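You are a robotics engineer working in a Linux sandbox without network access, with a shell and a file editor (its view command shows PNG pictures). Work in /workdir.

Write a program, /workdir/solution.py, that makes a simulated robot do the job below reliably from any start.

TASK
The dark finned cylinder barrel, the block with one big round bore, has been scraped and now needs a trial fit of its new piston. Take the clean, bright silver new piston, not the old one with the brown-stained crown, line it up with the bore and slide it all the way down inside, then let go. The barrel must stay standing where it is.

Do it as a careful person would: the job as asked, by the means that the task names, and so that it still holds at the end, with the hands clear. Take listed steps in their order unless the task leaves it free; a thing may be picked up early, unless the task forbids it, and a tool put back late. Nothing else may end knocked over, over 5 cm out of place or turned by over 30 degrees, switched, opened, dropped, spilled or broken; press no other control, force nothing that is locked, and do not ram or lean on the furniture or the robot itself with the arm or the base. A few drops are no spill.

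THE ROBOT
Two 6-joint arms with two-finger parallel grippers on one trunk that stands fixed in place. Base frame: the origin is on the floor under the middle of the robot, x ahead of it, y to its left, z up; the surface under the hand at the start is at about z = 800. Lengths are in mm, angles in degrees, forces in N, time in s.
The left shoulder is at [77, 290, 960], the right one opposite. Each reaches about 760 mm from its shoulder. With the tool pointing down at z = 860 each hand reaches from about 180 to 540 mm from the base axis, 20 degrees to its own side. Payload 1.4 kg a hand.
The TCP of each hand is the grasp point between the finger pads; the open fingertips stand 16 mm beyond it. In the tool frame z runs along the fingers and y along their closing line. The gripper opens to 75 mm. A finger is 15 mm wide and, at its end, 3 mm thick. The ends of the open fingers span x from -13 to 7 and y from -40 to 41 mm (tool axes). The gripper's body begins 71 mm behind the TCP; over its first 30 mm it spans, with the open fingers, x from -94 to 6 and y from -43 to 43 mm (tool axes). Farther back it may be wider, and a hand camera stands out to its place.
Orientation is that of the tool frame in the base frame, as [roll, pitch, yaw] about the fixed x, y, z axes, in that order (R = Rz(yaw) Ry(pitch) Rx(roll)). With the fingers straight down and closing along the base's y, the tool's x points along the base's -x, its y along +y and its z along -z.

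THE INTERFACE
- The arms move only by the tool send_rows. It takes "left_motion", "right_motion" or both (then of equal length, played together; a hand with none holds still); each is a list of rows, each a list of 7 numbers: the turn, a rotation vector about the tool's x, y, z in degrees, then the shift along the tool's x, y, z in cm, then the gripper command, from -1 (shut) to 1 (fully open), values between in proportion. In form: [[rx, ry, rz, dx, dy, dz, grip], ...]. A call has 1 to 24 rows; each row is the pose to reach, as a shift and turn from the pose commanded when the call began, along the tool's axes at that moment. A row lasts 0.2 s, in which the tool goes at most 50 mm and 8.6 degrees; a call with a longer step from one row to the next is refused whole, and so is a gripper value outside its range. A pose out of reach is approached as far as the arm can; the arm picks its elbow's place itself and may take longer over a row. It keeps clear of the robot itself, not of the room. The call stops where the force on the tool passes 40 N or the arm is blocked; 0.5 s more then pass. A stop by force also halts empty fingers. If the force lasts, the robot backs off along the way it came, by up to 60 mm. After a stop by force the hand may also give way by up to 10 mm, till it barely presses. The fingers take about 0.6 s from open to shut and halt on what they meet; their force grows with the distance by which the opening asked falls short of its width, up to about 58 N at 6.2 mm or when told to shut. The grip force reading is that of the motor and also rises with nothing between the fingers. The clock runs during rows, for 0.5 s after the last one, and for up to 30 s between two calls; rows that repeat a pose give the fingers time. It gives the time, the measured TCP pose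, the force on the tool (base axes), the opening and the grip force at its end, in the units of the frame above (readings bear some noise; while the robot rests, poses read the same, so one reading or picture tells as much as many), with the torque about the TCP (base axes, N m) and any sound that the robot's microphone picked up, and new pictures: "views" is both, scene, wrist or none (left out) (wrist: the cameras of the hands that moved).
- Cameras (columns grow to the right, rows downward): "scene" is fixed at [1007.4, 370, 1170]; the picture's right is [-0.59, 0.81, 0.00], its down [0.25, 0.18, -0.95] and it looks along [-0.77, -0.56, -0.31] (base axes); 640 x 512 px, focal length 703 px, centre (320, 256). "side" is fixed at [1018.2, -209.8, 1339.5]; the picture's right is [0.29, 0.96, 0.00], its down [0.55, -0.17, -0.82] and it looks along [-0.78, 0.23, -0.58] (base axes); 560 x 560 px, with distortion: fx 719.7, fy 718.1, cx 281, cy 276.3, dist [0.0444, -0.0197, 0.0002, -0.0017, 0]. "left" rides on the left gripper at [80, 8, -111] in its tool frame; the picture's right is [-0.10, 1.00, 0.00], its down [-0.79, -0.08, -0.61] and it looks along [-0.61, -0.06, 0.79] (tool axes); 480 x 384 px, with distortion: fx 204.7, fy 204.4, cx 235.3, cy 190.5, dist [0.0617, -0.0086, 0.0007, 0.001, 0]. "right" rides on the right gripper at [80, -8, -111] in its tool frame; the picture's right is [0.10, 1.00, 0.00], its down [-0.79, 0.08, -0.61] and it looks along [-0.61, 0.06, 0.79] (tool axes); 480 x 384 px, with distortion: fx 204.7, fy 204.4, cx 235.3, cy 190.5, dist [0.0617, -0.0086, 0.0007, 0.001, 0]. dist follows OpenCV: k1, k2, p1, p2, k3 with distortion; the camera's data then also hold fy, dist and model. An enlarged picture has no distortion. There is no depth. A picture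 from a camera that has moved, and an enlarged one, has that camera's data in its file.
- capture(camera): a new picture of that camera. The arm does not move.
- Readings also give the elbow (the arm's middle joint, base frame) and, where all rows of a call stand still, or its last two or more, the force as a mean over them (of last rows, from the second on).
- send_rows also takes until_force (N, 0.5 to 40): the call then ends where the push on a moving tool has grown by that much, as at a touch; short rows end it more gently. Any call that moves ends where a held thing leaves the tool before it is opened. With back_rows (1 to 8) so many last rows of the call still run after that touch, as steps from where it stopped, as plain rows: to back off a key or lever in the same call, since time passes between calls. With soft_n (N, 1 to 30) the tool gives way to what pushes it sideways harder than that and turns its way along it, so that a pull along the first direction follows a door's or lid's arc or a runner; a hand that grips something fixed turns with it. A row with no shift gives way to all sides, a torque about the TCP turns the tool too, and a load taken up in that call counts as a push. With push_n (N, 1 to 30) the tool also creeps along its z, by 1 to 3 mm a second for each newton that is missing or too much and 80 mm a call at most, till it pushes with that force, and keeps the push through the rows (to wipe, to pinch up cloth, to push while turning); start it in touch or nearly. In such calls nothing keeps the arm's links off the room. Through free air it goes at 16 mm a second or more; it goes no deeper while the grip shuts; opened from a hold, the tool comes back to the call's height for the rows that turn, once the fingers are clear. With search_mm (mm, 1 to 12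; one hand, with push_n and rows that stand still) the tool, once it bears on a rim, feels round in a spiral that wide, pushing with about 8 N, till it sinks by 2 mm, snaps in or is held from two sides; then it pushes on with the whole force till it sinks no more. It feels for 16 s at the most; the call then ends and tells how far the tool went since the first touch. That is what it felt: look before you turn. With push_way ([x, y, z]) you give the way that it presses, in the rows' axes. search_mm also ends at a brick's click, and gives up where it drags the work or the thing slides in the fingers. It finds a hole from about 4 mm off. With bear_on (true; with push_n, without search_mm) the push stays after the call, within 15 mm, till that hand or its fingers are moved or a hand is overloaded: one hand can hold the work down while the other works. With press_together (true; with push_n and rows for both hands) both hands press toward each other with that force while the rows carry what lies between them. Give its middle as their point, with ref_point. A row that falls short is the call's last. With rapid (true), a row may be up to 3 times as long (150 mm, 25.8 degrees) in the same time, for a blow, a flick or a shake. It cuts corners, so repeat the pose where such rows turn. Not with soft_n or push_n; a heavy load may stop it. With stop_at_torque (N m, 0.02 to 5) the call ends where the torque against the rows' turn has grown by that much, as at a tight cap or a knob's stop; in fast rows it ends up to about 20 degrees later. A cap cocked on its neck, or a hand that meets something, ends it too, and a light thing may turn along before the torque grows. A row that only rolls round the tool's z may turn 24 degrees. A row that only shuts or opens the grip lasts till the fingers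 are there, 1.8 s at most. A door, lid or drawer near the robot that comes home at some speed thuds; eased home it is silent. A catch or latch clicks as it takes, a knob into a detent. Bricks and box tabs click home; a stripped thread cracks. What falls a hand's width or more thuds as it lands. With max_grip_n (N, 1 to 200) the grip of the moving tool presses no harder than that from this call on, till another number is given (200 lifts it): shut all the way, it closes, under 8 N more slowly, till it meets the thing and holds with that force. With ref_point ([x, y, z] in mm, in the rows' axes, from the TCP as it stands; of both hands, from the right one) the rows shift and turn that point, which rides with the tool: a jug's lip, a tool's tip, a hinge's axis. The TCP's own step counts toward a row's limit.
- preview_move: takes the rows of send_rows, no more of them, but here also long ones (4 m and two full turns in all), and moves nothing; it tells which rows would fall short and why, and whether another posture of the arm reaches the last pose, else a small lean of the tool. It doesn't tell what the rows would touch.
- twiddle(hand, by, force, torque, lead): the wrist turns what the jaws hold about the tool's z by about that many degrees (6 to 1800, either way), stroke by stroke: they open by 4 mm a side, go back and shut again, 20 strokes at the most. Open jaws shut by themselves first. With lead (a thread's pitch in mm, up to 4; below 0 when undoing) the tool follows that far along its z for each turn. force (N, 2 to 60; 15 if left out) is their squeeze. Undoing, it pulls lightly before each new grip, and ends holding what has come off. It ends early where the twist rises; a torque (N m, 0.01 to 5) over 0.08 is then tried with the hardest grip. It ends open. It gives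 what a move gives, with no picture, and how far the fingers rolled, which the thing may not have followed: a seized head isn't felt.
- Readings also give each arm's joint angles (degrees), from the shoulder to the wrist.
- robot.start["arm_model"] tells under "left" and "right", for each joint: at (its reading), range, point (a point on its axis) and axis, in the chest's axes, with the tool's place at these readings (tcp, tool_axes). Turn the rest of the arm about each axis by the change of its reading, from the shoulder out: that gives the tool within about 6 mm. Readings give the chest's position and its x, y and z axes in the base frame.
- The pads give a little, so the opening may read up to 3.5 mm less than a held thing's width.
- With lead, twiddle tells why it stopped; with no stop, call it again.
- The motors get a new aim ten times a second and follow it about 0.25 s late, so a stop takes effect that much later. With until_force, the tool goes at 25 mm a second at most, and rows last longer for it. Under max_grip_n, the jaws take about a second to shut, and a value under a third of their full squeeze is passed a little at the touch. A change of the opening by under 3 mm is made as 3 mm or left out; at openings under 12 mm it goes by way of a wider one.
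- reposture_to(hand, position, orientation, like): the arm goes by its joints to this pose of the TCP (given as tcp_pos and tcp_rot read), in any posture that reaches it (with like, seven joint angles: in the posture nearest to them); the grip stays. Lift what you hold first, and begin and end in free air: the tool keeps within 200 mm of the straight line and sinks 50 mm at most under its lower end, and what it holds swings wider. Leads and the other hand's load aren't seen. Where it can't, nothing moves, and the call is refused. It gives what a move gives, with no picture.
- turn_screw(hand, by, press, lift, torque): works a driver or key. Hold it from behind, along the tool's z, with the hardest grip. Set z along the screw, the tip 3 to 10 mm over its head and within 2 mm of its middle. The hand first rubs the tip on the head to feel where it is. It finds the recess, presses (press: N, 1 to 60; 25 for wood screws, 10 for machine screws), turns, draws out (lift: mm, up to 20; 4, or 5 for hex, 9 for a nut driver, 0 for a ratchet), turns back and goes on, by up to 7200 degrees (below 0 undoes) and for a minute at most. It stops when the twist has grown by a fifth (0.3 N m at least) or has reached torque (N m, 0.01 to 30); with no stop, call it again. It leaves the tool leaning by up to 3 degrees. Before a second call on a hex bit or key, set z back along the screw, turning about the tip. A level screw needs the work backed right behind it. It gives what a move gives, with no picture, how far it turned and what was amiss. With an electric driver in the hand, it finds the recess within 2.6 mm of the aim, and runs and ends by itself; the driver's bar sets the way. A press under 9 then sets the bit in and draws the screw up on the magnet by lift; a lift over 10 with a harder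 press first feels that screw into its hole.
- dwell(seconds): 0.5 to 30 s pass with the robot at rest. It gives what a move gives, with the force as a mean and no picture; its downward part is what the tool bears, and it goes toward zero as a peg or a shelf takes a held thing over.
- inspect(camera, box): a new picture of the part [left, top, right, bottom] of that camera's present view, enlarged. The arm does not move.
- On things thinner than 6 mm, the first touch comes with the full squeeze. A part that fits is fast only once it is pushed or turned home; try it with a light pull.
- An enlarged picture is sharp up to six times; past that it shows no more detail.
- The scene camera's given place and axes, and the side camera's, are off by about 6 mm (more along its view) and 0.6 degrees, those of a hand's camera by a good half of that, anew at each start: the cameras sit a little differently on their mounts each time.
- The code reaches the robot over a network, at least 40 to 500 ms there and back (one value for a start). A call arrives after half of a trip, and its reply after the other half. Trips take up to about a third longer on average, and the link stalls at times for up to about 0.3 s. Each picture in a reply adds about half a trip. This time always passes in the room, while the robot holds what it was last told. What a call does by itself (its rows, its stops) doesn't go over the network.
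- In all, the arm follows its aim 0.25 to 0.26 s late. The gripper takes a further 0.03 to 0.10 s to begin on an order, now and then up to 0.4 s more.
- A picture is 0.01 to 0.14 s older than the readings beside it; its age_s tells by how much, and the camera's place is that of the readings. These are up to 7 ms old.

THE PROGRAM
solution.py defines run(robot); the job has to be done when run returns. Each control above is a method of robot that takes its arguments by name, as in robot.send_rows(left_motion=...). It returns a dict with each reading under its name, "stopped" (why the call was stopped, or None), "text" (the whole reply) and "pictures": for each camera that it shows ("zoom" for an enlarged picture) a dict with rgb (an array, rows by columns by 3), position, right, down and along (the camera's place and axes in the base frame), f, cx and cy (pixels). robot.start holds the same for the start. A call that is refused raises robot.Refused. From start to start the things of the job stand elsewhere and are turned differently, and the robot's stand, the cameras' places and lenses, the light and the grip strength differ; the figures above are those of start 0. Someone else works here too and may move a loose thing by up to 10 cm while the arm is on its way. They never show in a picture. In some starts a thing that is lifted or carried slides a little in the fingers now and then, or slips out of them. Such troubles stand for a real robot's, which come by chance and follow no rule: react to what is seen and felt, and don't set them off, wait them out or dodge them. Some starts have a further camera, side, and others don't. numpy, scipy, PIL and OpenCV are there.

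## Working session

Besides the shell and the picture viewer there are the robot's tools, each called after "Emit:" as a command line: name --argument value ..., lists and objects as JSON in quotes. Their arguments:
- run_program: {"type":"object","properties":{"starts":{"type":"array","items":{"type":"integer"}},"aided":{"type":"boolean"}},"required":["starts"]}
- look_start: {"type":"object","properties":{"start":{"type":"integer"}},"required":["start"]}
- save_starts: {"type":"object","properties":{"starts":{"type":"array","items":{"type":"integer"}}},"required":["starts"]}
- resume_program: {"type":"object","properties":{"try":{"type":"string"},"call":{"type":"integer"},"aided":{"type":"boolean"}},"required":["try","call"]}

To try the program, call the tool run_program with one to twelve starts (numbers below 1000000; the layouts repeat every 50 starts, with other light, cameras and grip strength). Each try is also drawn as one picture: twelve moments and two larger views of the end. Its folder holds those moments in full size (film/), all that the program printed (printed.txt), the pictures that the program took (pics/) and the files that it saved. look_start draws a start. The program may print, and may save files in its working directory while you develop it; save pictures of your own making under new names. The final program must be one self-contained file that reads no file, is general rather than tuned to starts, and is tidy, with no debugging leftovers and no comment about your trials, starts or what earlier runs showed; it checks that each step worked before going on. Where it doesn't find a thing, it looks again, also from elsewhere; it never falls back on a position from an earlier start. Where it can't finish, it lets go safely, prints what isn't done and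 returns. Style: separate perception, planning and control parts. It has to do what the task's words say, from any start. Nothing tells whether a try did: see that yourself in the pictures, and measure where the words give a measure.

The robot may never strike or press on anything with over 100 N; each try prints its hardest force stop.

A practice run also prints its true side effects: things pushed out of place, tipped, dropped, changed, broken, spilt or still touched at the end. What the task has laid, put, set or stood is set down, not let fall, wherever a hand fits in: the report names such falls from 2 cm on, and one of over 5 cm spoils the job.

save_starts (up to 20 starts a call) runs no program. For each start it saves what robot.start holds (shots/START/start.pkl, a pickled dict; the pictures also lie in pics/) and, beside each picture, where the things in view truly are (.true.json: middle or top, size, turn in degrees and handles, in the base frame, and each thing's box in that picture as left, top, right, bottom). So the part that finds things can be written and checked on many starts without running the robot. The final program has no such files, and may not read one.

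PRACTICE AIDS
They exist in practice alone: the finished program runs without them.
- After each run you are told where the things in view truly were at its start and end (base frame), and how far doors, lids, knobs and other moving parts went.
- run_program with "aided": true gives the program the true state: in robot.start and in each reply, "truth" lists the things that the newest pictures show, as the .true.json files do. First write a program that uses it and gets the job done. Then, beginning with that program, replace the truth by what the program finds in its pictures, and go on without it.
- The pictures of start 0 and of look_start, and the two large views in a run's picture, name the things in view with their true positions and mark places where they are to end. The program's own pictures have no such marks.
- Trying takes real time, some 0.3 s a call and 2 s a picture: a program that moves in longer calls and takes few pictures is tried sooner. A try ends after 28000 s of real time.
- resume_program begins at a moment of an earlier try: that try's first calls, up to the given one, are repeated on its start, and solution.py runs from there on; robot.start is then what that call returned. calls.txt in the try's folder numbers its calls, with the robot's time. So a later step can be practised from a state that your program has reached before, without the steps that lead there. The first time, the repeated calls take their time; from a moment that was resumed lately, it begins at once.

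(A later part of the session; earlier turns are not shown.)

```bash
cd /workdir && wc -l src/*.py && cat src/00_head.py src/20_planning.py
```

```text
   64 src/00_head.py
  473 src/10_perception.py
  203 src/20_planning.py
  234 src/30_hand.py
  323 src/40_job.py
 1297 total
"""Trial fit of the new piston in the cylinder barrel.

Lengths are in mm, angles in degrees, forces in N; places are in the base frame.
"""
import copy
from dataclasses import dataclass
from typing import Callable

import cv2
import numpy as np
from scipy.ndimage import uniform_filter1d
from scipy.spatial.transform import Rotation

UP = np.array([0.0, 0.0, 1.0])

BENCH_Z = 800.0
PISTON_RADIUS = 25.15
CROWN_RADIUS = 24.75
PISTON_HEIGHT = 38.0            # crown's edge to skirt's end
NOTCH_DEPTH = 32.05             # crown's edge to the notches in the skirt
RING_DEPTHS = (4.0, 7.45, 11.45)
BORE_RADIUS = 25.0
BARREL_HEIGHT = 88.0
CROWN_Z = BENCH_Z + PISTON_HEIGHT
DECK_Z = BENCH_Z + BARREL_HEIGHT
WORK_X, WORK_Y = (330.0, 820.0), (-380.0, 380.0)    # the part of the bench that is searched

# A fingertip's outline in tool axes, y counted from the pad's face.
FINGER_EDGES = (((5.3, 6.5, -4.0), (5.3, 3.3, 15.0)),
                ((5.3, 2.8, 16.0), (5.3, 0.8, 16.0)),
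                ((3.0, 0.0, 15.8), (-3.8, 0.0, 14.4)),
                ((-4.5, 0.0, 14.0), (-14.0, 0.0, 5.0)))

GOOD_FIT = 0.58
FAIR_FIT = 0.42


def unit(v):
    return v / np.linalg.norm(v, axis=-1, keepdims=True)


def flat(v):
    return v * [1.0, 1.0, 0.0]


def turn_matrix(rotation_vector):
    return Rotation.from_rotvec(rotation_vector, degrees=True).as_matrix()


def turn_vector(matrix):
    return Rotation.from_matrix(matrix).as_rotvec(degrees=True)


def turn_between(a, b):
    """The shortest rotation vector that takes the unit vector a to b."""
    normal = np.cross(a, b)
    sine = np.linalg.norm(normal)
    return normal / max(sine, 1e-9) * np.degrees(np.arctan2(sine, a @ b))


def angle_between(a, b):
    return np.linalg.norm(turn_between(a, b))


# ------------------------------------------------------------------ planning

TIP_CORNER = np.array([5.3, 0.0, 16.0])     # the fingertips' lowest corner, in tool axes
GRIP_DEPTH = 16.0                           # how far that corner lies under the crown
GRIP_BEYOND = 2.5                           # and how far past the piston's axis
LEAST_GRIP_DEPTH = 6.0
FIRM_TILTS = range(46, 63, 2)               # leans of the hand that leave it a firm grip,
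FETCH_TILT = 65                             # and one that only serves to fetch the piston nearer
FETCH_WAY = np.array([-40.0, 0.0, 0.0])
CAMERA = np.array([80.0, 0.0, -111.0])      # it hangs under a leaning hand
CAMERA_ROOM = 22.0                          # a safe height of its middle over the bench
HOVER_GAP = 22.0                            # between the skirt and the deck, for lining up
ENTRY_TILT = 3.0                            # the steepest at which the skirt still fits in
TRAVEL_Z = 985.0
BARREL_REACH = 72.0                         # the fins' farthest corner from the bore's axis
HAND_HULL = np.array([[x, side * y, z] for side in (-1, 1) for x, y, z in
                      ((5, 42, 16), (5, 50, -20), (5, 68, -55), (-40, 68, -60), (95, 25, -115))])
RELAY_COST = 20.0


def tool_rot(azimuth, tilt):
    """Fingers leaning `tilt` from straight down toward `azimuth`, closing level."""
    return Rotation.from_euler("xyz", [180.0, tilt, azimuth + 180.0], degrees=True).as_matrix()


def heading(rot):
    """The level direction in which leaning fingers point."""
    return unit(flat(rot[:, 2]))


def grip_depth(rot):
    """A hand that leans far grips higher up, to keep its camera off the bench."""
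    depth = PISTON_HEIGHT + (rot @ (CAMERA - TIP_CORNER))[2] - CAMERA_ROOM
    return np.clip(depth, LEAST_GRIP_DEPTH, GRIP_DEPTH)


def grip_pos(crown, rot, axis=UP):
    """Where the TCP is while the fingers hold a piston with its crown at that place."""
    return crown + GRIP_BEYOND * heading(rot) - grip_depth(rot) * axis - rot @ TIP_CORNER


def standoff(rot):
    """From the grip back to the place from which the hand comes in."""
    return 55.0 * UP - 45.0 * heading(rot)


def at_travel_height(pos):
    return flat(pos) + TRAVEL_Z * UP


def hover_crown(bore):
    return bore + (PISTON_HEIGHT + HOVER_GAP) * UP


class ArmModel:
    """An arm's kinematics."""

    def __init__(self, start, name):
        model = start["arm_model"][name]
        chest, axes = np.array(start["chest position"]), np.array(start["chest axes"])
        self.joints = [k for k, axis in enumerate(model["axis"]) if any(axis)]
        self.zero = np.array(model["at"])[self.joints]
        self.limits = np.array(model["range"])[self.joints].T
        self.points = chest + np.array(model["point"])[self.joints] @ axes
        self.axes = unit(np.array(model["axis"])[self.joints] @ axes)
        self.pos = chest + np.array(model["tcp"]) @ axes
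        self.rot = (np.array(model["tool_axes"]) @ axes).T

    def azimuth(self, point):
        away = point - self.points[0]
        return np.degrees(np.arctan2(away[1], away[0]))

    def forward(self, angles):
        """The tool's place and axes, and its shift and turn per degree of each joint."""
        rot, shift, points, axes = np.eye(3), np.zeros(3), [], []
        for point, axis, turn in zip(self.points, self.axes,
                                     turn_matrix(self.axes * (angles - self.zero)[:, None])):
            points.append(rot @ point + shift)
            axes.append(rot @ axis)
            shift, rot = shift + rot @ (point - turn @ point), rot @ turn
        pos = rot @ self.pos + shift
        return pos, rot @ self.rot, np.hstack([np.radians(np.cross(axes, pos - points)), axes]).T

    def elbow_bend(self, pos, rot):
        """How far the elbow is bent at that pose; None if the pose is out of reach."""
        angles = self.zero
        for _ in range(25):
            at_pos, at_rot, slopes = self.forward(angles)
            miss = np.r_[pos - at_pos, turn_vector(rot @ at_rot.T)]
            if np.abs(miss).max() < 0.3:
                return angles[2]
            step = np.linalg.solve(slopes.T @ slopes + 1e-3 * np.eye(6), slopes.T @ miss)
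            angles = np.clip(angles + step / max(1.0, np.abs(step).max() / 20), *self.limits)
        return None


@dataclass
class Plan:
    """How to grip the piston; with `relay`, where to stand it for a better second grip."""
    hand: str = ""
    tilt: float = 0.0
    azimuth: float = 0.0
    cost: float = np.inf
    relay: np.ndarray = None

    @property
    def rot(self):
        return tool_rot(self.azimuth, self.tilt)

    def lookout(self, crown):
        """A pose high on the way in, steep enough for the camera to see the piston."""
        rot = tool_rot(self.azimuth, min(self.tilt, 48))
        return at_travel_height(crown + 3 * standoff(rot)), rot


def barrel_clearance(crown, rot, bore):
    """The least room between the barrel and the hand as it comes in to grip."""
    hull = grip_pos(crown, rot) + HAND_HULL @ rot.T
    hull = np.vstack([hull + share * standoff(rot) for share in (0.0, 0.5, 1.0, 1.5, 2.0)])
    beside = np.linalg.norm(flat(hull - bore), axis=1) - BARREL_REACH
    return np.maximum(beside, hull[:, 2] - DECK_Z - 10).min()


def reach_cost(model, crown, rot):
    """A nearly straight arm makes fine moves badly."""
    bend = model.elbow_bend(grip_pos(crown, rot), rot)
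    return np.inf if bend is None else max(0.0, 75.0 - bend) ** 2 / 40


def plan_grip(models, crown, goal, bore, reserve=0.0, tilts=FIRM_TILTS):
    """The hand and the lean of its fingers that best serve to take the crown to the goal.

    The hand must reach `reserve` past the crown, whose place is not known exactly.
    """
    best = Plan()
    for tilt in tilts:
        for name, model in models.items():
            rot = tool_rot(model.azimuth(goal), tilt - ENTRY_TILT)
            base = tilt - tilts[0] + 3 * (GRIP_DEPTH - grip_depth(tool_rot(0, tilt)))
            base += reach_cost(model, goal, rot) if base < best.cost else 0
            for swing in (0, -12, 12, -24, 24, -36, 36, -50, 50):
                plan = Plan(name, tilt, model.azimuth(crown) + swing, base + abs(swing) / 3)
                plan.cost += max(0.0, 20.0 - barrel_clearance(crown, plan.rot, bore)) ** 2 / 15
                if plan.cost < best.cost:
                    plan.cost += reach_cost(model, crown + reserve * heading(plan.rot), plan.rot)
                if plan.cost < best.cost:
                    best = plan
                if np.isinf(plan.cost):
                    break
    return best


def plan_fetch(models, crown, bore):
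    """A shallow grip to draw a piston at the very end of the reach a little nearer."""
    plan = plan_grip(models, crown, crown + FETCH_WAY, bore, reserve=-10.0, tilts=[FETCH_TILT])
    plan.relay = crown + FETCH_WAY - PISTON_HEIGHT * UP
    return plan


def peering_pose(model, mouth):
    """A pose from which the camera looks down the bore to just above a seated crown."""
    for elevation, distance in ((43, 200), (43, 260), (41, 300), (38, 300), (35, 300)):
        rot = tool_rot(model.azimuth(mouth), 82 - elevation)
        slope = np.radians(elevation)
        pos = mouth + distance * (np.sin(slope) * UP - np.cos(slope) * heading(rot)) - rot @ CAMERA
        if (model.elbow_bend(pos, rot) or 0) > 35:
            break
    return pos, rot


def poking_rot(model, mouth):
    """The most upright fingers that reach well into the bore."""
    for tilt in np.arange(30.0, 57.0, 3.0):
        rot = tool_rot(model.azimuth(mouth), tilt)
        if (model.elbow_bend(mouth + 45 * UP, rot) or 0) > 40:
            break
    return rot


def relay_spots(view, bore):
    """Bare places on the bench within easy reach of both hands, the best first."""
    spots = [np.array([x, y, BENCH_Z]) for x in (440.0, 480.0, 520.0) for y in range(-160, 161, 40)]
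    spots = [spot for spot in spots if np.linalg.norm(flat(spot - bore)) > BARREL_REACH + 90]
    return sorted(spots, key=lambda spot: clutter(view, spot) + abs(spot[1]) / 1500)


def plan_job(models, crown, bore, view, reserve):
    """Straight to the bore if one hand serves for that, else by way of a nearer spot."""
    best = plan_grip(models, crown, hover_crown(bore), bore, reserve)
    for spot in relay_spots(view, bore)[:3]:
        if best.cost < RELAY_COST or best.relay is not None:
            break
        between = spot + PISTON_HEIGHT * UP
        first = plan_grip(models, crown, between, bore, reserve)
        first.relay = spot
        if np.isinf(first.cost):
            first = plan_fetch(models, crown, bore)
        first.cost += RELAY_COST + plan_grip(models, between, hover_crown(bore), bore).cost
        if first.cost < best.cost:
            best = first
    return best
```

```bash
cd /workdir && cat src/30_hand.py src/40_job.py
```

```text
# ------------------------------------------------------------------- control

OPENING = 75.0
RELEASE_OPENING = 57.0                      # any wider, and the fingers would meet the dowels
HELD_OPENINGS = (44.0, 53.0)
GRIP_FORCE = 35.0
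JOINT_STIFFNESS = np.radians([80.0, 80.0, 80.0, 10.0, 10.0, 10.0]) * 1000   # N mm a degree
JOINT_STICKING = np.array([0.25, 0.85, -0.75, 0.6, -0.3, 0.3])              # degrees
STRETCHED_ELBOW = 50.0                      # bent less, the arm can't go straight up
STILL = np.zeros(6)


class Setback(Exception):
    """A step did not work."""


class Slip(Setback):
    """The piston has left the fingers."""


class FixedCamera:
    def __init__(self, robot, name):
        self.robot, self.name = robot, name
        self.view = View(robot.start["pictures"][name])

    def picture(self):
        self.view = View(self.robot.capture(camera=self.name)["pictures"][self.name])
        return self.view

    def close_up(self, point, span):
        box = self.view.box_round(point, span)
        return View(self.robot.inspect(camera=self.name, box=box)["pictures"]["zoom"])


class Hand:
    """One arm with its gripper and camera.

    A move is a shift and a turn (a rotation vector) in base axes, six numbers in all.
    The tool truly leans some degrees from where it is read, and hangs higher or lower. `lean` and
    `sag` hold what the camera has shown of that; `pos` and `rot` are corrected by them. `held` is
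    the piston in tool axes while the fingers have it.
    """

    def __init__(self, robot, name):
        self.robot, self.name = robot, name
        self.side = 1 if name == "left" else -1
        self.model = ArmModel(robot.start, name)
        self.lean, self.sag = np.eye(3), np.zeros(3)
        self.grip = 1.0
        self.held = None
        self.read(robot.start)
        self.aim_pos, self.aim_rot = self.pos, self.read_rot
        camera = View(robot.start["pictures"][name])
        self.given_eye = (camera.eye - self.pos) @ self.rot
        self.camera = camera.placed(self.given_eye, camera.axes @ self.rot)
        self.camera_quality = 0.0

    @property
    def rot(self):
        return self.read_rot @ self.lean

    @property
    def lag(self):
        """The move from where the tool is to where it is told to be."""
        return np.r_[self.aim_pos - self.pos, turn_vector(self.aim_rot @ self.read_rot.T)]

    def to_tool(self, thing):
        return Round((thing.centre - self.pos) @ self.rot, thing.axis @ self.rot, thing.quality)

    def from_tool(self, thing):
        return Round(self.pos + self.rot @ thing.centre, self.rot @ thing.axis, thing.quality)

    def turn_about(self, point, turn):
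        return np.r_[(turn_matrix(turn) - np.eye(3)) @ (self.pos - point), turn]

    def give(self, force):
        """How far the aim must lie beyond a touch for the soft joints to press with that force."""
        slopes = self.model.forward(self.angles)[2]
        return slopes @ (np.degrees(force @ slopes[:3]) / JOINT_STIFFNESS)

    # Moving

    def read(self, reply):
        self.pos = reply[self.name + "_tcp_pos"] + self.sag
        self.read_rot = Rotation.from_euler("xyz", reply[self.name + "_tcp_rot"],
                                            degrees=True).as_matrix()
        self.angles = np.array(reply[self.name + "_joint angles"])[self.model.joints]
        self.opening = reply[self.name + "_opening"]

    def send(self, moves, **options):
        """Plays moves from the present aim, one to a row."""
        rows = [[*(move[3:] @ self.aim_rot), *(move[:3] @ self.aim_rot / 10), self.grip]
                for move in moves]
        reply = self.robot.send_rows(**{self.name + "_motion": np.array(rows).tolist()}, **options)
        self.aim_pos = self.aim_pos + moves[-1][:3]
        self.aim_rot = turn_matrix(moves[-1][3:]) @ self.aim_rot
        self.read(reply)
        stopped = reply["stopped"] or ("out of reach" in reply["text"] and "out of reach")
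        if stopped:
            self.aim_pos, self.aim_rot = self.pos, self.read_rot
        if self.held is not None and self.opening < HELD_OPENINGS[0]:
            self.held = None
            raise Slip("the piston has slipped out of the fingers")
        if stopped:
            raise Setback(f"the {self.name} arm did not finish its move: {stopped}")

    def move_by(self, move, stride=12.0):
        """Eases in and out and ends at rest; `stride` is the mean mm to a row."""
        length = max(np.linalg.norm(move[:3]), 6 * np.linalg.norm(move[3:]))
        pieces = int(length // 600) + 1
        shares = np.linspace(0, 1, min(int(length / pieces / stride) + 2, 22) + 1)[1:]
        for _ in range(pieces):
            self.send(np.outer(np.r_[shares ** 2 * (3 - 2 * shares), 1, 1], move / pieces))

    def travel(self, pos, rot, stride=22.0):
        self.move_by(np.r_[pos - self.pos, turn_vector(rot @ self.rot.T)], stride)

    def settle(self, pos, rot, tolerance):
        """Corrects by the readings till the tool is there."""
        for _ in range(3):
            turn = turn_vector(rot @ self.rot.T)
            if np.linalg.norm(pos - self.pos) < tolerance and np.linalg.norm(turn) < 1.0:
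                break
            self.travel(pos, rot, stride=12.0)

    def tremble_by(self, move, strengths, swing=STILL):
        """Aims that far from where the tool is, trembling so that the joints don't stick.

        `strengths` gives the tremor of each row; `swing` is done once to either side meanwhile.
        """
        turn = turn_vector(turn_matrix(move[3:]) @ self.read_rot @ self.aim_rot.T)
        goal = np.r_[self.pos + move[:3] - self.aim_pos, turn]
        rows = np.arange(1, len(strengths) + 1)
        ramp = np.clip(np.linalg.norm(goal[:3]) / 6, 3, len(rows) - 2)
        tremor = self.model.forward(self.angles)[2] @ JOINT_STICKING
        moves = (np.outer(np.minimum(rows / ramp, 1), goal)
                 - np.outer((-1.0) ** rows * strengths, tremor)
                 + np.outer(np.sin(2 * np.pi * rows / (len(rows) + 1)), swing))
        self.send([*moves, goal, goal])

    def set_opening(self, opening):
        self.held = None
        self.grip = 2 * opening / OPENING - 1
        self.send([STILL] * 2, max_grip_n=GRIP_FORCE)

    def draw_back(self):
        """A little way up and back, as the hand came in."""
        self.travel(self.pos + 0.6 * standoff(self.rot), self.rot, stride=10.0)

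    def rise(self):
        """Up to the height at which nothing on the bench is in the way."""
        if self.angles[2] < STRETCHED_ELBOW:
            self.draw_back()
        if self.pos[2] < TRAVEL_Z - 25:
            self.travel(at_travel_height(self.pos), self.rot, stride=18.0)

    def park(self):
        rest = np.array([250.0, self.side * 420.0, 1010.0])
        if np.linalg.norm(self.pos - rest) > 40:
            self.rise()
            self.travel(rest, tool_rot(0, 20), stride=30.0)

    # Looking

    def mounted(self, view):
        return view.placed(self.pos + self.rot @ self.camera.eye, self.camera.axes @ self.rot.T)

    def steady_view(self, take):
        """Takes a picture, anew if the arm was still moving, and updates the readings by it."""
        for _ in range(3):
            view, before = View(take()), self.pos
            self.read_rot = Rotation.from_matrix(view.axes.T @ self.camera.axes).as_matrix()
            self.pos = view.eye - self.read_rot @ self.given_eye + self.sag
            if np.linalg.norm(self.pos - before) < 1.6:
                break
            self.read(self.robot.dwell(seconds=0.5))
        return self.mounted(view)

    def picture(self):
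        return self.steady_view(lambda: self.robot.capture(camera=self.name)["pictures"][self.name])

    def close_up(self, point, span):
        box = self.mounted(self.camera).box_round(point, span)
        if box is None:
            return self.picture()
        return self.steady_view(
            lambda: self.robot.inspect(camera=self.name, box=box)["pictures"]["zoom"])

    def calibrate_camera(self):
        """Corrects the camera's place on the hand by where it sees the open fingertips."""
        if self.camera_quality < FAIR_FIT:
            view = self.close_up(self.pos + self.rot @ TIP_CORNER, 95)
            tcp = find_fingers(view, self.pos, self.rot, self.opening)
            if tcp.quality > max(self.camera_quality, 0.25):
                self.camera.eye = self.camera.eye - (tcp.centre - self.pos) @ self.rot
                self.camera_quality = tcp.quality

    def level_by(self, upright, height):
        """Corrects lean and sag by a thing known to be upright at that height; gives its place."""
        seen = self.to_tool(upright)
        self.lean = self.read_rot.T @ turn_matrix(turn_between(upright.axis, UP)) @ self.rot
        shift = (height - self.from_tool(seen).centre[2]) * UP
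        self.sag, self.pos, self.aim_pos = self.sag + shift, self.pos + shift, self.aim_pos + shift
        return self.from_tool(seen)

    def see_standing_piston(self, guess, spread, sway):
        """On the bench it is upright and serves to level the hand; on the barrel it may lean."""
        view = self.close_up(guess.centre - PISTON_HEIGHT / 2 * UP, 70 + 2 * spread)
        piston = find_new_piston(view, guess, spread, sway)
        if piston.quality < FAIR_FIT:
            raise Setback("the piston is not where it was seen")
        return self.level_by(piston, CROWN_Z) if guess.centre[2] < DECK_Z else piston

    def see_bore(self, mouth):
        """The bore's mouth, or the guess where it can't be made out; and whether it is clear."""
        view = self.close_up(mouth, 100)
        bore = find_bore(view, Round(mouth, UP), 20, 4)
        if bore.quality < FAIR_FIT or np.linalg.norm(bore.centre - mouth) > 25:
            return mouth, False
        return self.level_by(bore, DECK_Z).centre, mouth_is_clear(view, bore)

    def see_held(self, view=None):
        """Measures how the piston sits in the fingers, more widely if it has slid."""
        for spread, sway in ((6, 3), (12, 8), (20, 16)):
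            guess = self.from_tool(self.held)
            if view is None or spread > 6:
                view = self.close_up(guess.centre - PISTON_HEIGHT / 2 * UP, 70 + 2 * spread)
            piston = find_piston(view, self.from_tool(self.held), spread, sway)
            if piston.quality > (GOOD_FIT if spread == 6 else FAIR_FIT):
                self.held = self.to_tool(piston)
                return piston
        raise Setback("the piston cannot be made out in the fingers")


SETTLING = np.linspace(2.0, 0.5, 10)                # tremors: to come to rest in free air,
TOUCHING = np.r_[np.full(5, 1.3), 0.9, 0.6]         # to land on something,
RUBBING = np.r_[np.full(12, 1.2), 0.85, 0.55]       # and to work the skirt into the mouth
LANDING = np.array([-3.0, 0.0, 0.0])                # here the skirt's low edge dips in
BEYOND = np.array([2.5, 0.0, 0.0])                  # this holds it against the far wall
ENTERED_DEPTH = 2.5
GUIDED_DEPTH = 9.0                                  # from here on the bore keeps it upright
RELEASE_DEPTH = 16.0                                # the fingertips are nearly on the deck
POKE_SPOTS = [np.array([x, y, 0.0]) for x, y in ((10, 0), (4, 11), (4, -11), (-3, 0), (14, 0))]
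POKE_DEPTH = 29.0                                   # the fingers' edge is nearly on the rim


class Guide:
    """Fine moves of the held piston's foot round a target.

    Offsets are (ahead, left, up) as the fingers point; a tilt leans the crown ahead.
    """

    def __init__(self, hand, target):
        self.hand, self.target = hand, target
        ahead = heading(hand.rot)
        self.frame = np.array([ahead, np.cross(UP, ahead), UP])
        hand.tremble_by(hand.lag, SETTLING)
        self.lag = hand.lag

    @property
    def piston(self):
        return self.hand.from_tool(self.hand.held)

    @property
    def offset(self):
        return self.frame @ (self.piston.foot - self.target)

    def move(self, offset, tilt, strengths, load=0.0, twist=0.0):
        """`load` presses the piston down there; `twist` wrings it about its axis on the way."""
        hand, piston = self.hand, self.piston
        axis = unit(UP + np.tan(np.radians(tilt)) * self.frame[0])
        move = hand.turn_about(piston.foot, turn_between(piston.axis, axis))
        move[:3] += (offset - self.offset) @ self.frame
        hand.tremble_by(move + self.lag + hand.give(-load * UP), strengths,
                        hand.turn_about(piston.foot, twist * UP))

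    def hover(self, offset, tilt):
        """A move in free air, which also shows how far the arm lags here."""
        self.move(offset, tilt, SETTLING)
        self.lag = (self.lag + 2 * self.hand.lag) / 3

    def set_down(self):
        self.hover(25 * UP, 0)
        self.hand.see_held()
        self.hover(10 * UP, 0)
        for _ in range(8):
            height = self.offset[2]
            self.move(min(height - 3, 3) * UP, 0, TOUCHING, load=0.3)
            if height < 8 and height - self.offset[2] < 1.0:
                return


class Fitting(Guide):
    """Works the held piston into the bore, whose mouth is the target."""

    @property
    def depth(self):
        return -self.offset[2]

    def both_in_view(self, margin):
        """A close-up of piston and bore, and the piston in it."""
        crown = self.piston.centre
        view = self.hand.close_up((crown + self.target) / 2 - 4 * UP,
                                  np.linalg.norm(crown - self.target) + 45 + 2 * margin)
        return view, self.hand.see_held(view)

    def sight_bore(self, spread, sway):
        """Finds the bore, from higher up if the piston hides it, and levels the hand by it."""
        for rise, quality in ((0, GOOD_FIT), (25, GOOD_FIT), (25, FAIR_FIT)):
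            if rise:
                self.hover(self.offset + [10, 0, rise], ENTRY_TILT)
            view, piston = self.both_in_view(spread + rise / 2)
            bore = find_bore(view, Round(self.target, UP), spread + rise / 2, sway, piston)
            if bore.quality > quality:
                self.target = self.hand.level_by(bore, DECK_Z).centre
                return
        raise Setback("the bore is not where it was seen")

    def line_up(self):
        """Brings the skirt, slightly tilted, to just over its landing place."""
        self.hover(LANDING + (HOVER_GAP + 8) * UP, ENTRY_TILT)
        self.sight_bore(8, 3)
        for gap, tolerance in ((HOVER_GAP - 5, 0.0), (9, 1.5), (8, 2.0), (8, 2.5), (8, 3.0)):
            self.hover(LANDING + gap * UP, ENTRY_TILT)
            view, piston = self.both_in_view(3)
            bore = follow_bore(view, Round(self.target, UP), piston)
            if bore.quality > FAIR_FIT:
                self.target = bore.centre
                if np.linalg.norm((self.offset - LANDING)[:2]) < tolerance:
                    return True
        return False

    def enter(self):
        """Dips the skirt's low edge into the mouth and wrings it along to the far wall."""
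        self.move(LANDING, ENTRY_TILT + 0.2, TOUCHING, load=0.9)
        for stroke in range(6):
            if self.depth > ENTERED_DEPTH:
                break
            on_far_rim = self.offset[0] > 0.8
            self.move(LANDING if on_far_rim else BEYOND, ENTRY_TILT - (0 if on_far_rim else 0.7),
                      RUBBING, load=min(1.3 + 0.2 * stroke, 2.0), twist=4.0 * (-1) ** stroke)
        return self.depth > ENTERED_DEPTH

    def slide(self):
        """Sets the piston upright and slides it down as far as the fingers can follow."""
        stalls = 0
        while self.depth < RELEASE_DEPTH - 2 and stalls < 3:
            depth = self.depth
            self.move(self.offset - 2 * UP, 0, TOUCHING, load=0.5 + 0.4 * stalls,
                      twist=1.5 * stalls)
            stalls += self.depth - depth < 1.0
        return self.depth > GUIDED_DEPTH

    def withdraw(self):
        self.move(self.offset * [1, 1, 0] + 12 * UP, 0, RUBBING)

    def insert(self):
        self.sight_bore(45, 5)
        for _ in range(5):
            if self.line_up() and self.enter() and self.slide():
                self.hand.tremble_by(self.lag, TOUCHING / 2)
                return
            self.withdraw()
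        raise Setback("the piston does not go into the bore")


class Poking(Guide):
    """Pushes down a piston that hangs in the bore; the shut fingertips stand in for its foot."""

    def __init__(self, hand, mouth):
        axis = UP @ hand.rot
        self.fingertips = Round(TIP_CORNER + PISTON_HEIGHT * axis, axis)
        super().__init__(hand, mouth)

    @property
    def piston(self):
        return self.hand.from_tool(self.fingertips)

    def push(self, spot):
        self.hover(spot + 36 * UP, 0)
        stalls = 0
        while self.offset[2] > -POKE_DEPTH and stalls < 3:
            height = self.offset[2]
            self.move(spot + (height - 8) * UP, 0, RUBBING, load=0.3 + 0.8 * stalls)
            stalls += height - self.offset[2] < 2.0
        self.move(spot + 30 * UP, 0, RUBBING)


class Job:
    """The steps of the job. A step says whether it has worked, or raises a Setback."""

    def __init__(self, robot):
        self.mishaps = (Setback, robot.Refused)
        self.hands = {name: Hand(robot, name) for name in ("left", "right")}
        self.cameras = [FixedCamera(robot, name) for name in ("side", "scene")
                        if name in robot.start["pictures"]]
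        self.stand = None       # where a held piston can be stood on the bench
        self.fitting = None

    def locate(self, sought):
        """Looks with the fixed cameras, then with each hand's from over the bench's edge."""
        for camera in self.cameras:
            found = sought.seek(camera, 2)
            if found is not None:
                return sought.grounded(found, camera.view.eye)
        for hand in self.hands.values():
            self.take_hand(hand.name).travel(np.array([330.0, hand.side * 130.0, 1030.0]),
                                             tool_rot(-10 * hand.side, 35))
            found = sought.seek(hand, 7, rises=(-30.0, 0.0, 30.0))
            if found is not None:
                return hand.level_by(found, sought.height).centre
        return None

    def take_hand(self, name):
        """That hand, with the other out of its way."""
        for hand in self.hands.values():
            if hand.name != name:
                hand.park()
        return self.hands[name]

    def approach(self, crown, bore, reserve):
        """Brings a hand near the piston, planning anew till its camera agrees on the place."""
        models = {name: hand.model for name, hand in self.hands.items()}
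        for _ in range(3):
            plan = plan_job(models, crown, bore, self.cameras[0].view, reserve)
            if np.isinf(plan.cost):
                raise Setback("the piston or the barrel is out of reach")
            self.hands[plan.hand].calibrate_camera()
            hand = self.take_hand(plan.hand)
            hand.travel(*plan.lookout(crown))
            hand.calibrate_camera()
            piston = hand.see_standing_piston(Round(crown, UP), 45, 7)
            if np.linalg.norm(flat(piston.centre - crown)) < 25:
                return plan, hand, piston
            crown = flat(piston.centre) + CROWN_Z * UP
        raise Setback("the piston's place is in doubt")

    def pick(self, hand, rot, piston):
        """Closes in on the piston look by look, grips it and lifts it a little."""
        goal = grip_pos(piston.centre, rot, piston.axis)
        for share, spread in ((1.0, 20), (0.35, 8), (0, 8), (0, 8), (0, 8), (0, 8)):
            hand.settle(goal + share * standoff(rot), rot, 1.5 + 6 * share)
            piston = hand.see_standing_piston(piston, spread, 3)
            goal = grip_pos(piston.centre, rot, piston.axis)
            if share == 0 and np.linalg.norm(goal - hand.pos) < 2.5:
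                break
        else:
            raise Setback("the hand does not come to rest at the piston")
        seen = hand.to_tool(piston)
        hand.set_opening(0)
        if not HELD_OPENINGS[0] < hand.opening < HELD_OPENINGS[1]:
            hand.set_opening(OPENING)
            raise Setback("the fingers have missed the piston")
        hand.held = seen
        hand.draw_back()

    def carry(self, hand, place, tilt):
        """Takes the piston, with that tilt, to high over a place."""
        hand.rise()
        hand.see_held()
        rot = tool_rot(hand.model.azimuth(place), 0)
        ahead = -rot[:, 0]
        swing = turn_between(heading(hand.rot), ahead)
        rot = turn_matrix(swing) @ hand.rot
        axis = unit(UP + np.tan(np.radians(tilt)) * ahead)
        rot = turn_matrix(turn_between(rot @ hand.held.axis, axis)) @ rot
        hand.travel(at_travel_height(place - rot @ hand.held.foot), rot, stride=18.0)

    def stand_piston(self, hand, spot):
        if np.linalg.norm(hand.from_tool(hand.held).foot - spot) > 60:
            self.carry(hand, spot, 0)
        Guide(hand, spot).set_down()

    def fit_piston(self, hand, bore):
        """Slides the piston in and lets go."""
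        self.carry(hand, bore, ENTRY_TILT)
        self.fitting = Fitting(hand, bore)
        try:
            self.fitting.insert()
        except Slip as slip:
            print(f"Setback: {slip}.")
            return self.follow_slip(hand, self.fitting.target)
        hand.set_opening(RELEASE_OPENING)
        return True

    def follow_slip(self, hand, mouth):
        """Says whether a lost piston has gone into the bore; picks it up if it lies on the rim."""
        hand.rise()
        hand.set_opening(OPENING)
        piston = find_piston_on(hand.close_up(mouth, 140), mouth)
        if piston.quality < FAIR_FIT or piston.foot[2] < DECK_Z - GUIDED_DEPTH:
            return self.locate(NEW_PISTON) is None
        self.stand = relay_spots(self.cameras[0].view, mouth)[0]
        self.pick(hand, turn_matrix(turn_between(UP, piston.axis) / 2) @ hand.rot, piston)
        return False

    def put_in(self, reserve):
        """One go at taking the new piston to the bore, with that much reach to spare."""
        bore, crown = self.locate(BORE), self.locate(NEW_PISTON)
        if bore is None or crown is None:
            raise Setback(f"{(BORE if bore is None else NEW_PISTON).name} is nowhere to be seen")
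        plan, hand, piston = self.approach(crown, bore, reserve)
        self.stand = piston.foot if plan.relay is None else plan.relay
        self.pick(hand, plan.rot, piston)
        return plan.relay is None and self.fit_piston(hand, bore)

    def see_home(self, spot):
        """Looks down the bore. A piston that hangs there is pushed at that spot of its crown."""
        hand, mouth = self.fitting.hand, self.fitting.target
        hand.rise()
        hand.travel(*peering_pose(hand.model, mouth))
        mouth, clear = hand.see_bore(mouth)
        if not clear:
            hand.set_opening(0)
            hand.travel(at_travel_height(mouth), poking_rot(hand.model, mouth))
            Poking(hand, hand.see_bore(mouth)[0]).push(spot)
        return clear

    def let_go(self):
        """Stands a held piston on the bench and takes both hands out of the way."""
        for hand in self.hands.values():
            if hand.held is not None:
                self.stand_piston(hand, self.stand)
                hand.set_opening(OPENING)
            hand.park()
            if hand.grip < 1:
                hand.set_opening(OPENING)
        return True

    def works(self, step, *arguments):
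        try:
            return step(*arguments)
        except self.mishaps as mishap:
            print(f"Setback: {mishap}.")
            return False

    def clear_hands(self):
        return any(self.works(self.let_go) for _ in range(3))


def run(robot):
    job = Job(robot)
    for go in range(10):
        if job.works(job.put_in, 5.0 + 2.5 * go):
            break
        job.clear_hands()
    else:
        print("Not done: the new piston is not in the bore.")
        return
    home = any(job.works(job.see_home, spot) for spot in 2 * POKE_SPOTS)
    clear = job.clear_hands()
    if not home:
        print("Not done: the new piston has not been seen to go all the way down the bore.")
    if not clear:
        print("Not done: the hands are not clear.")
    if home and clear:
        print("Done: the new piston is down in the bore, and the hands are clear.")
```

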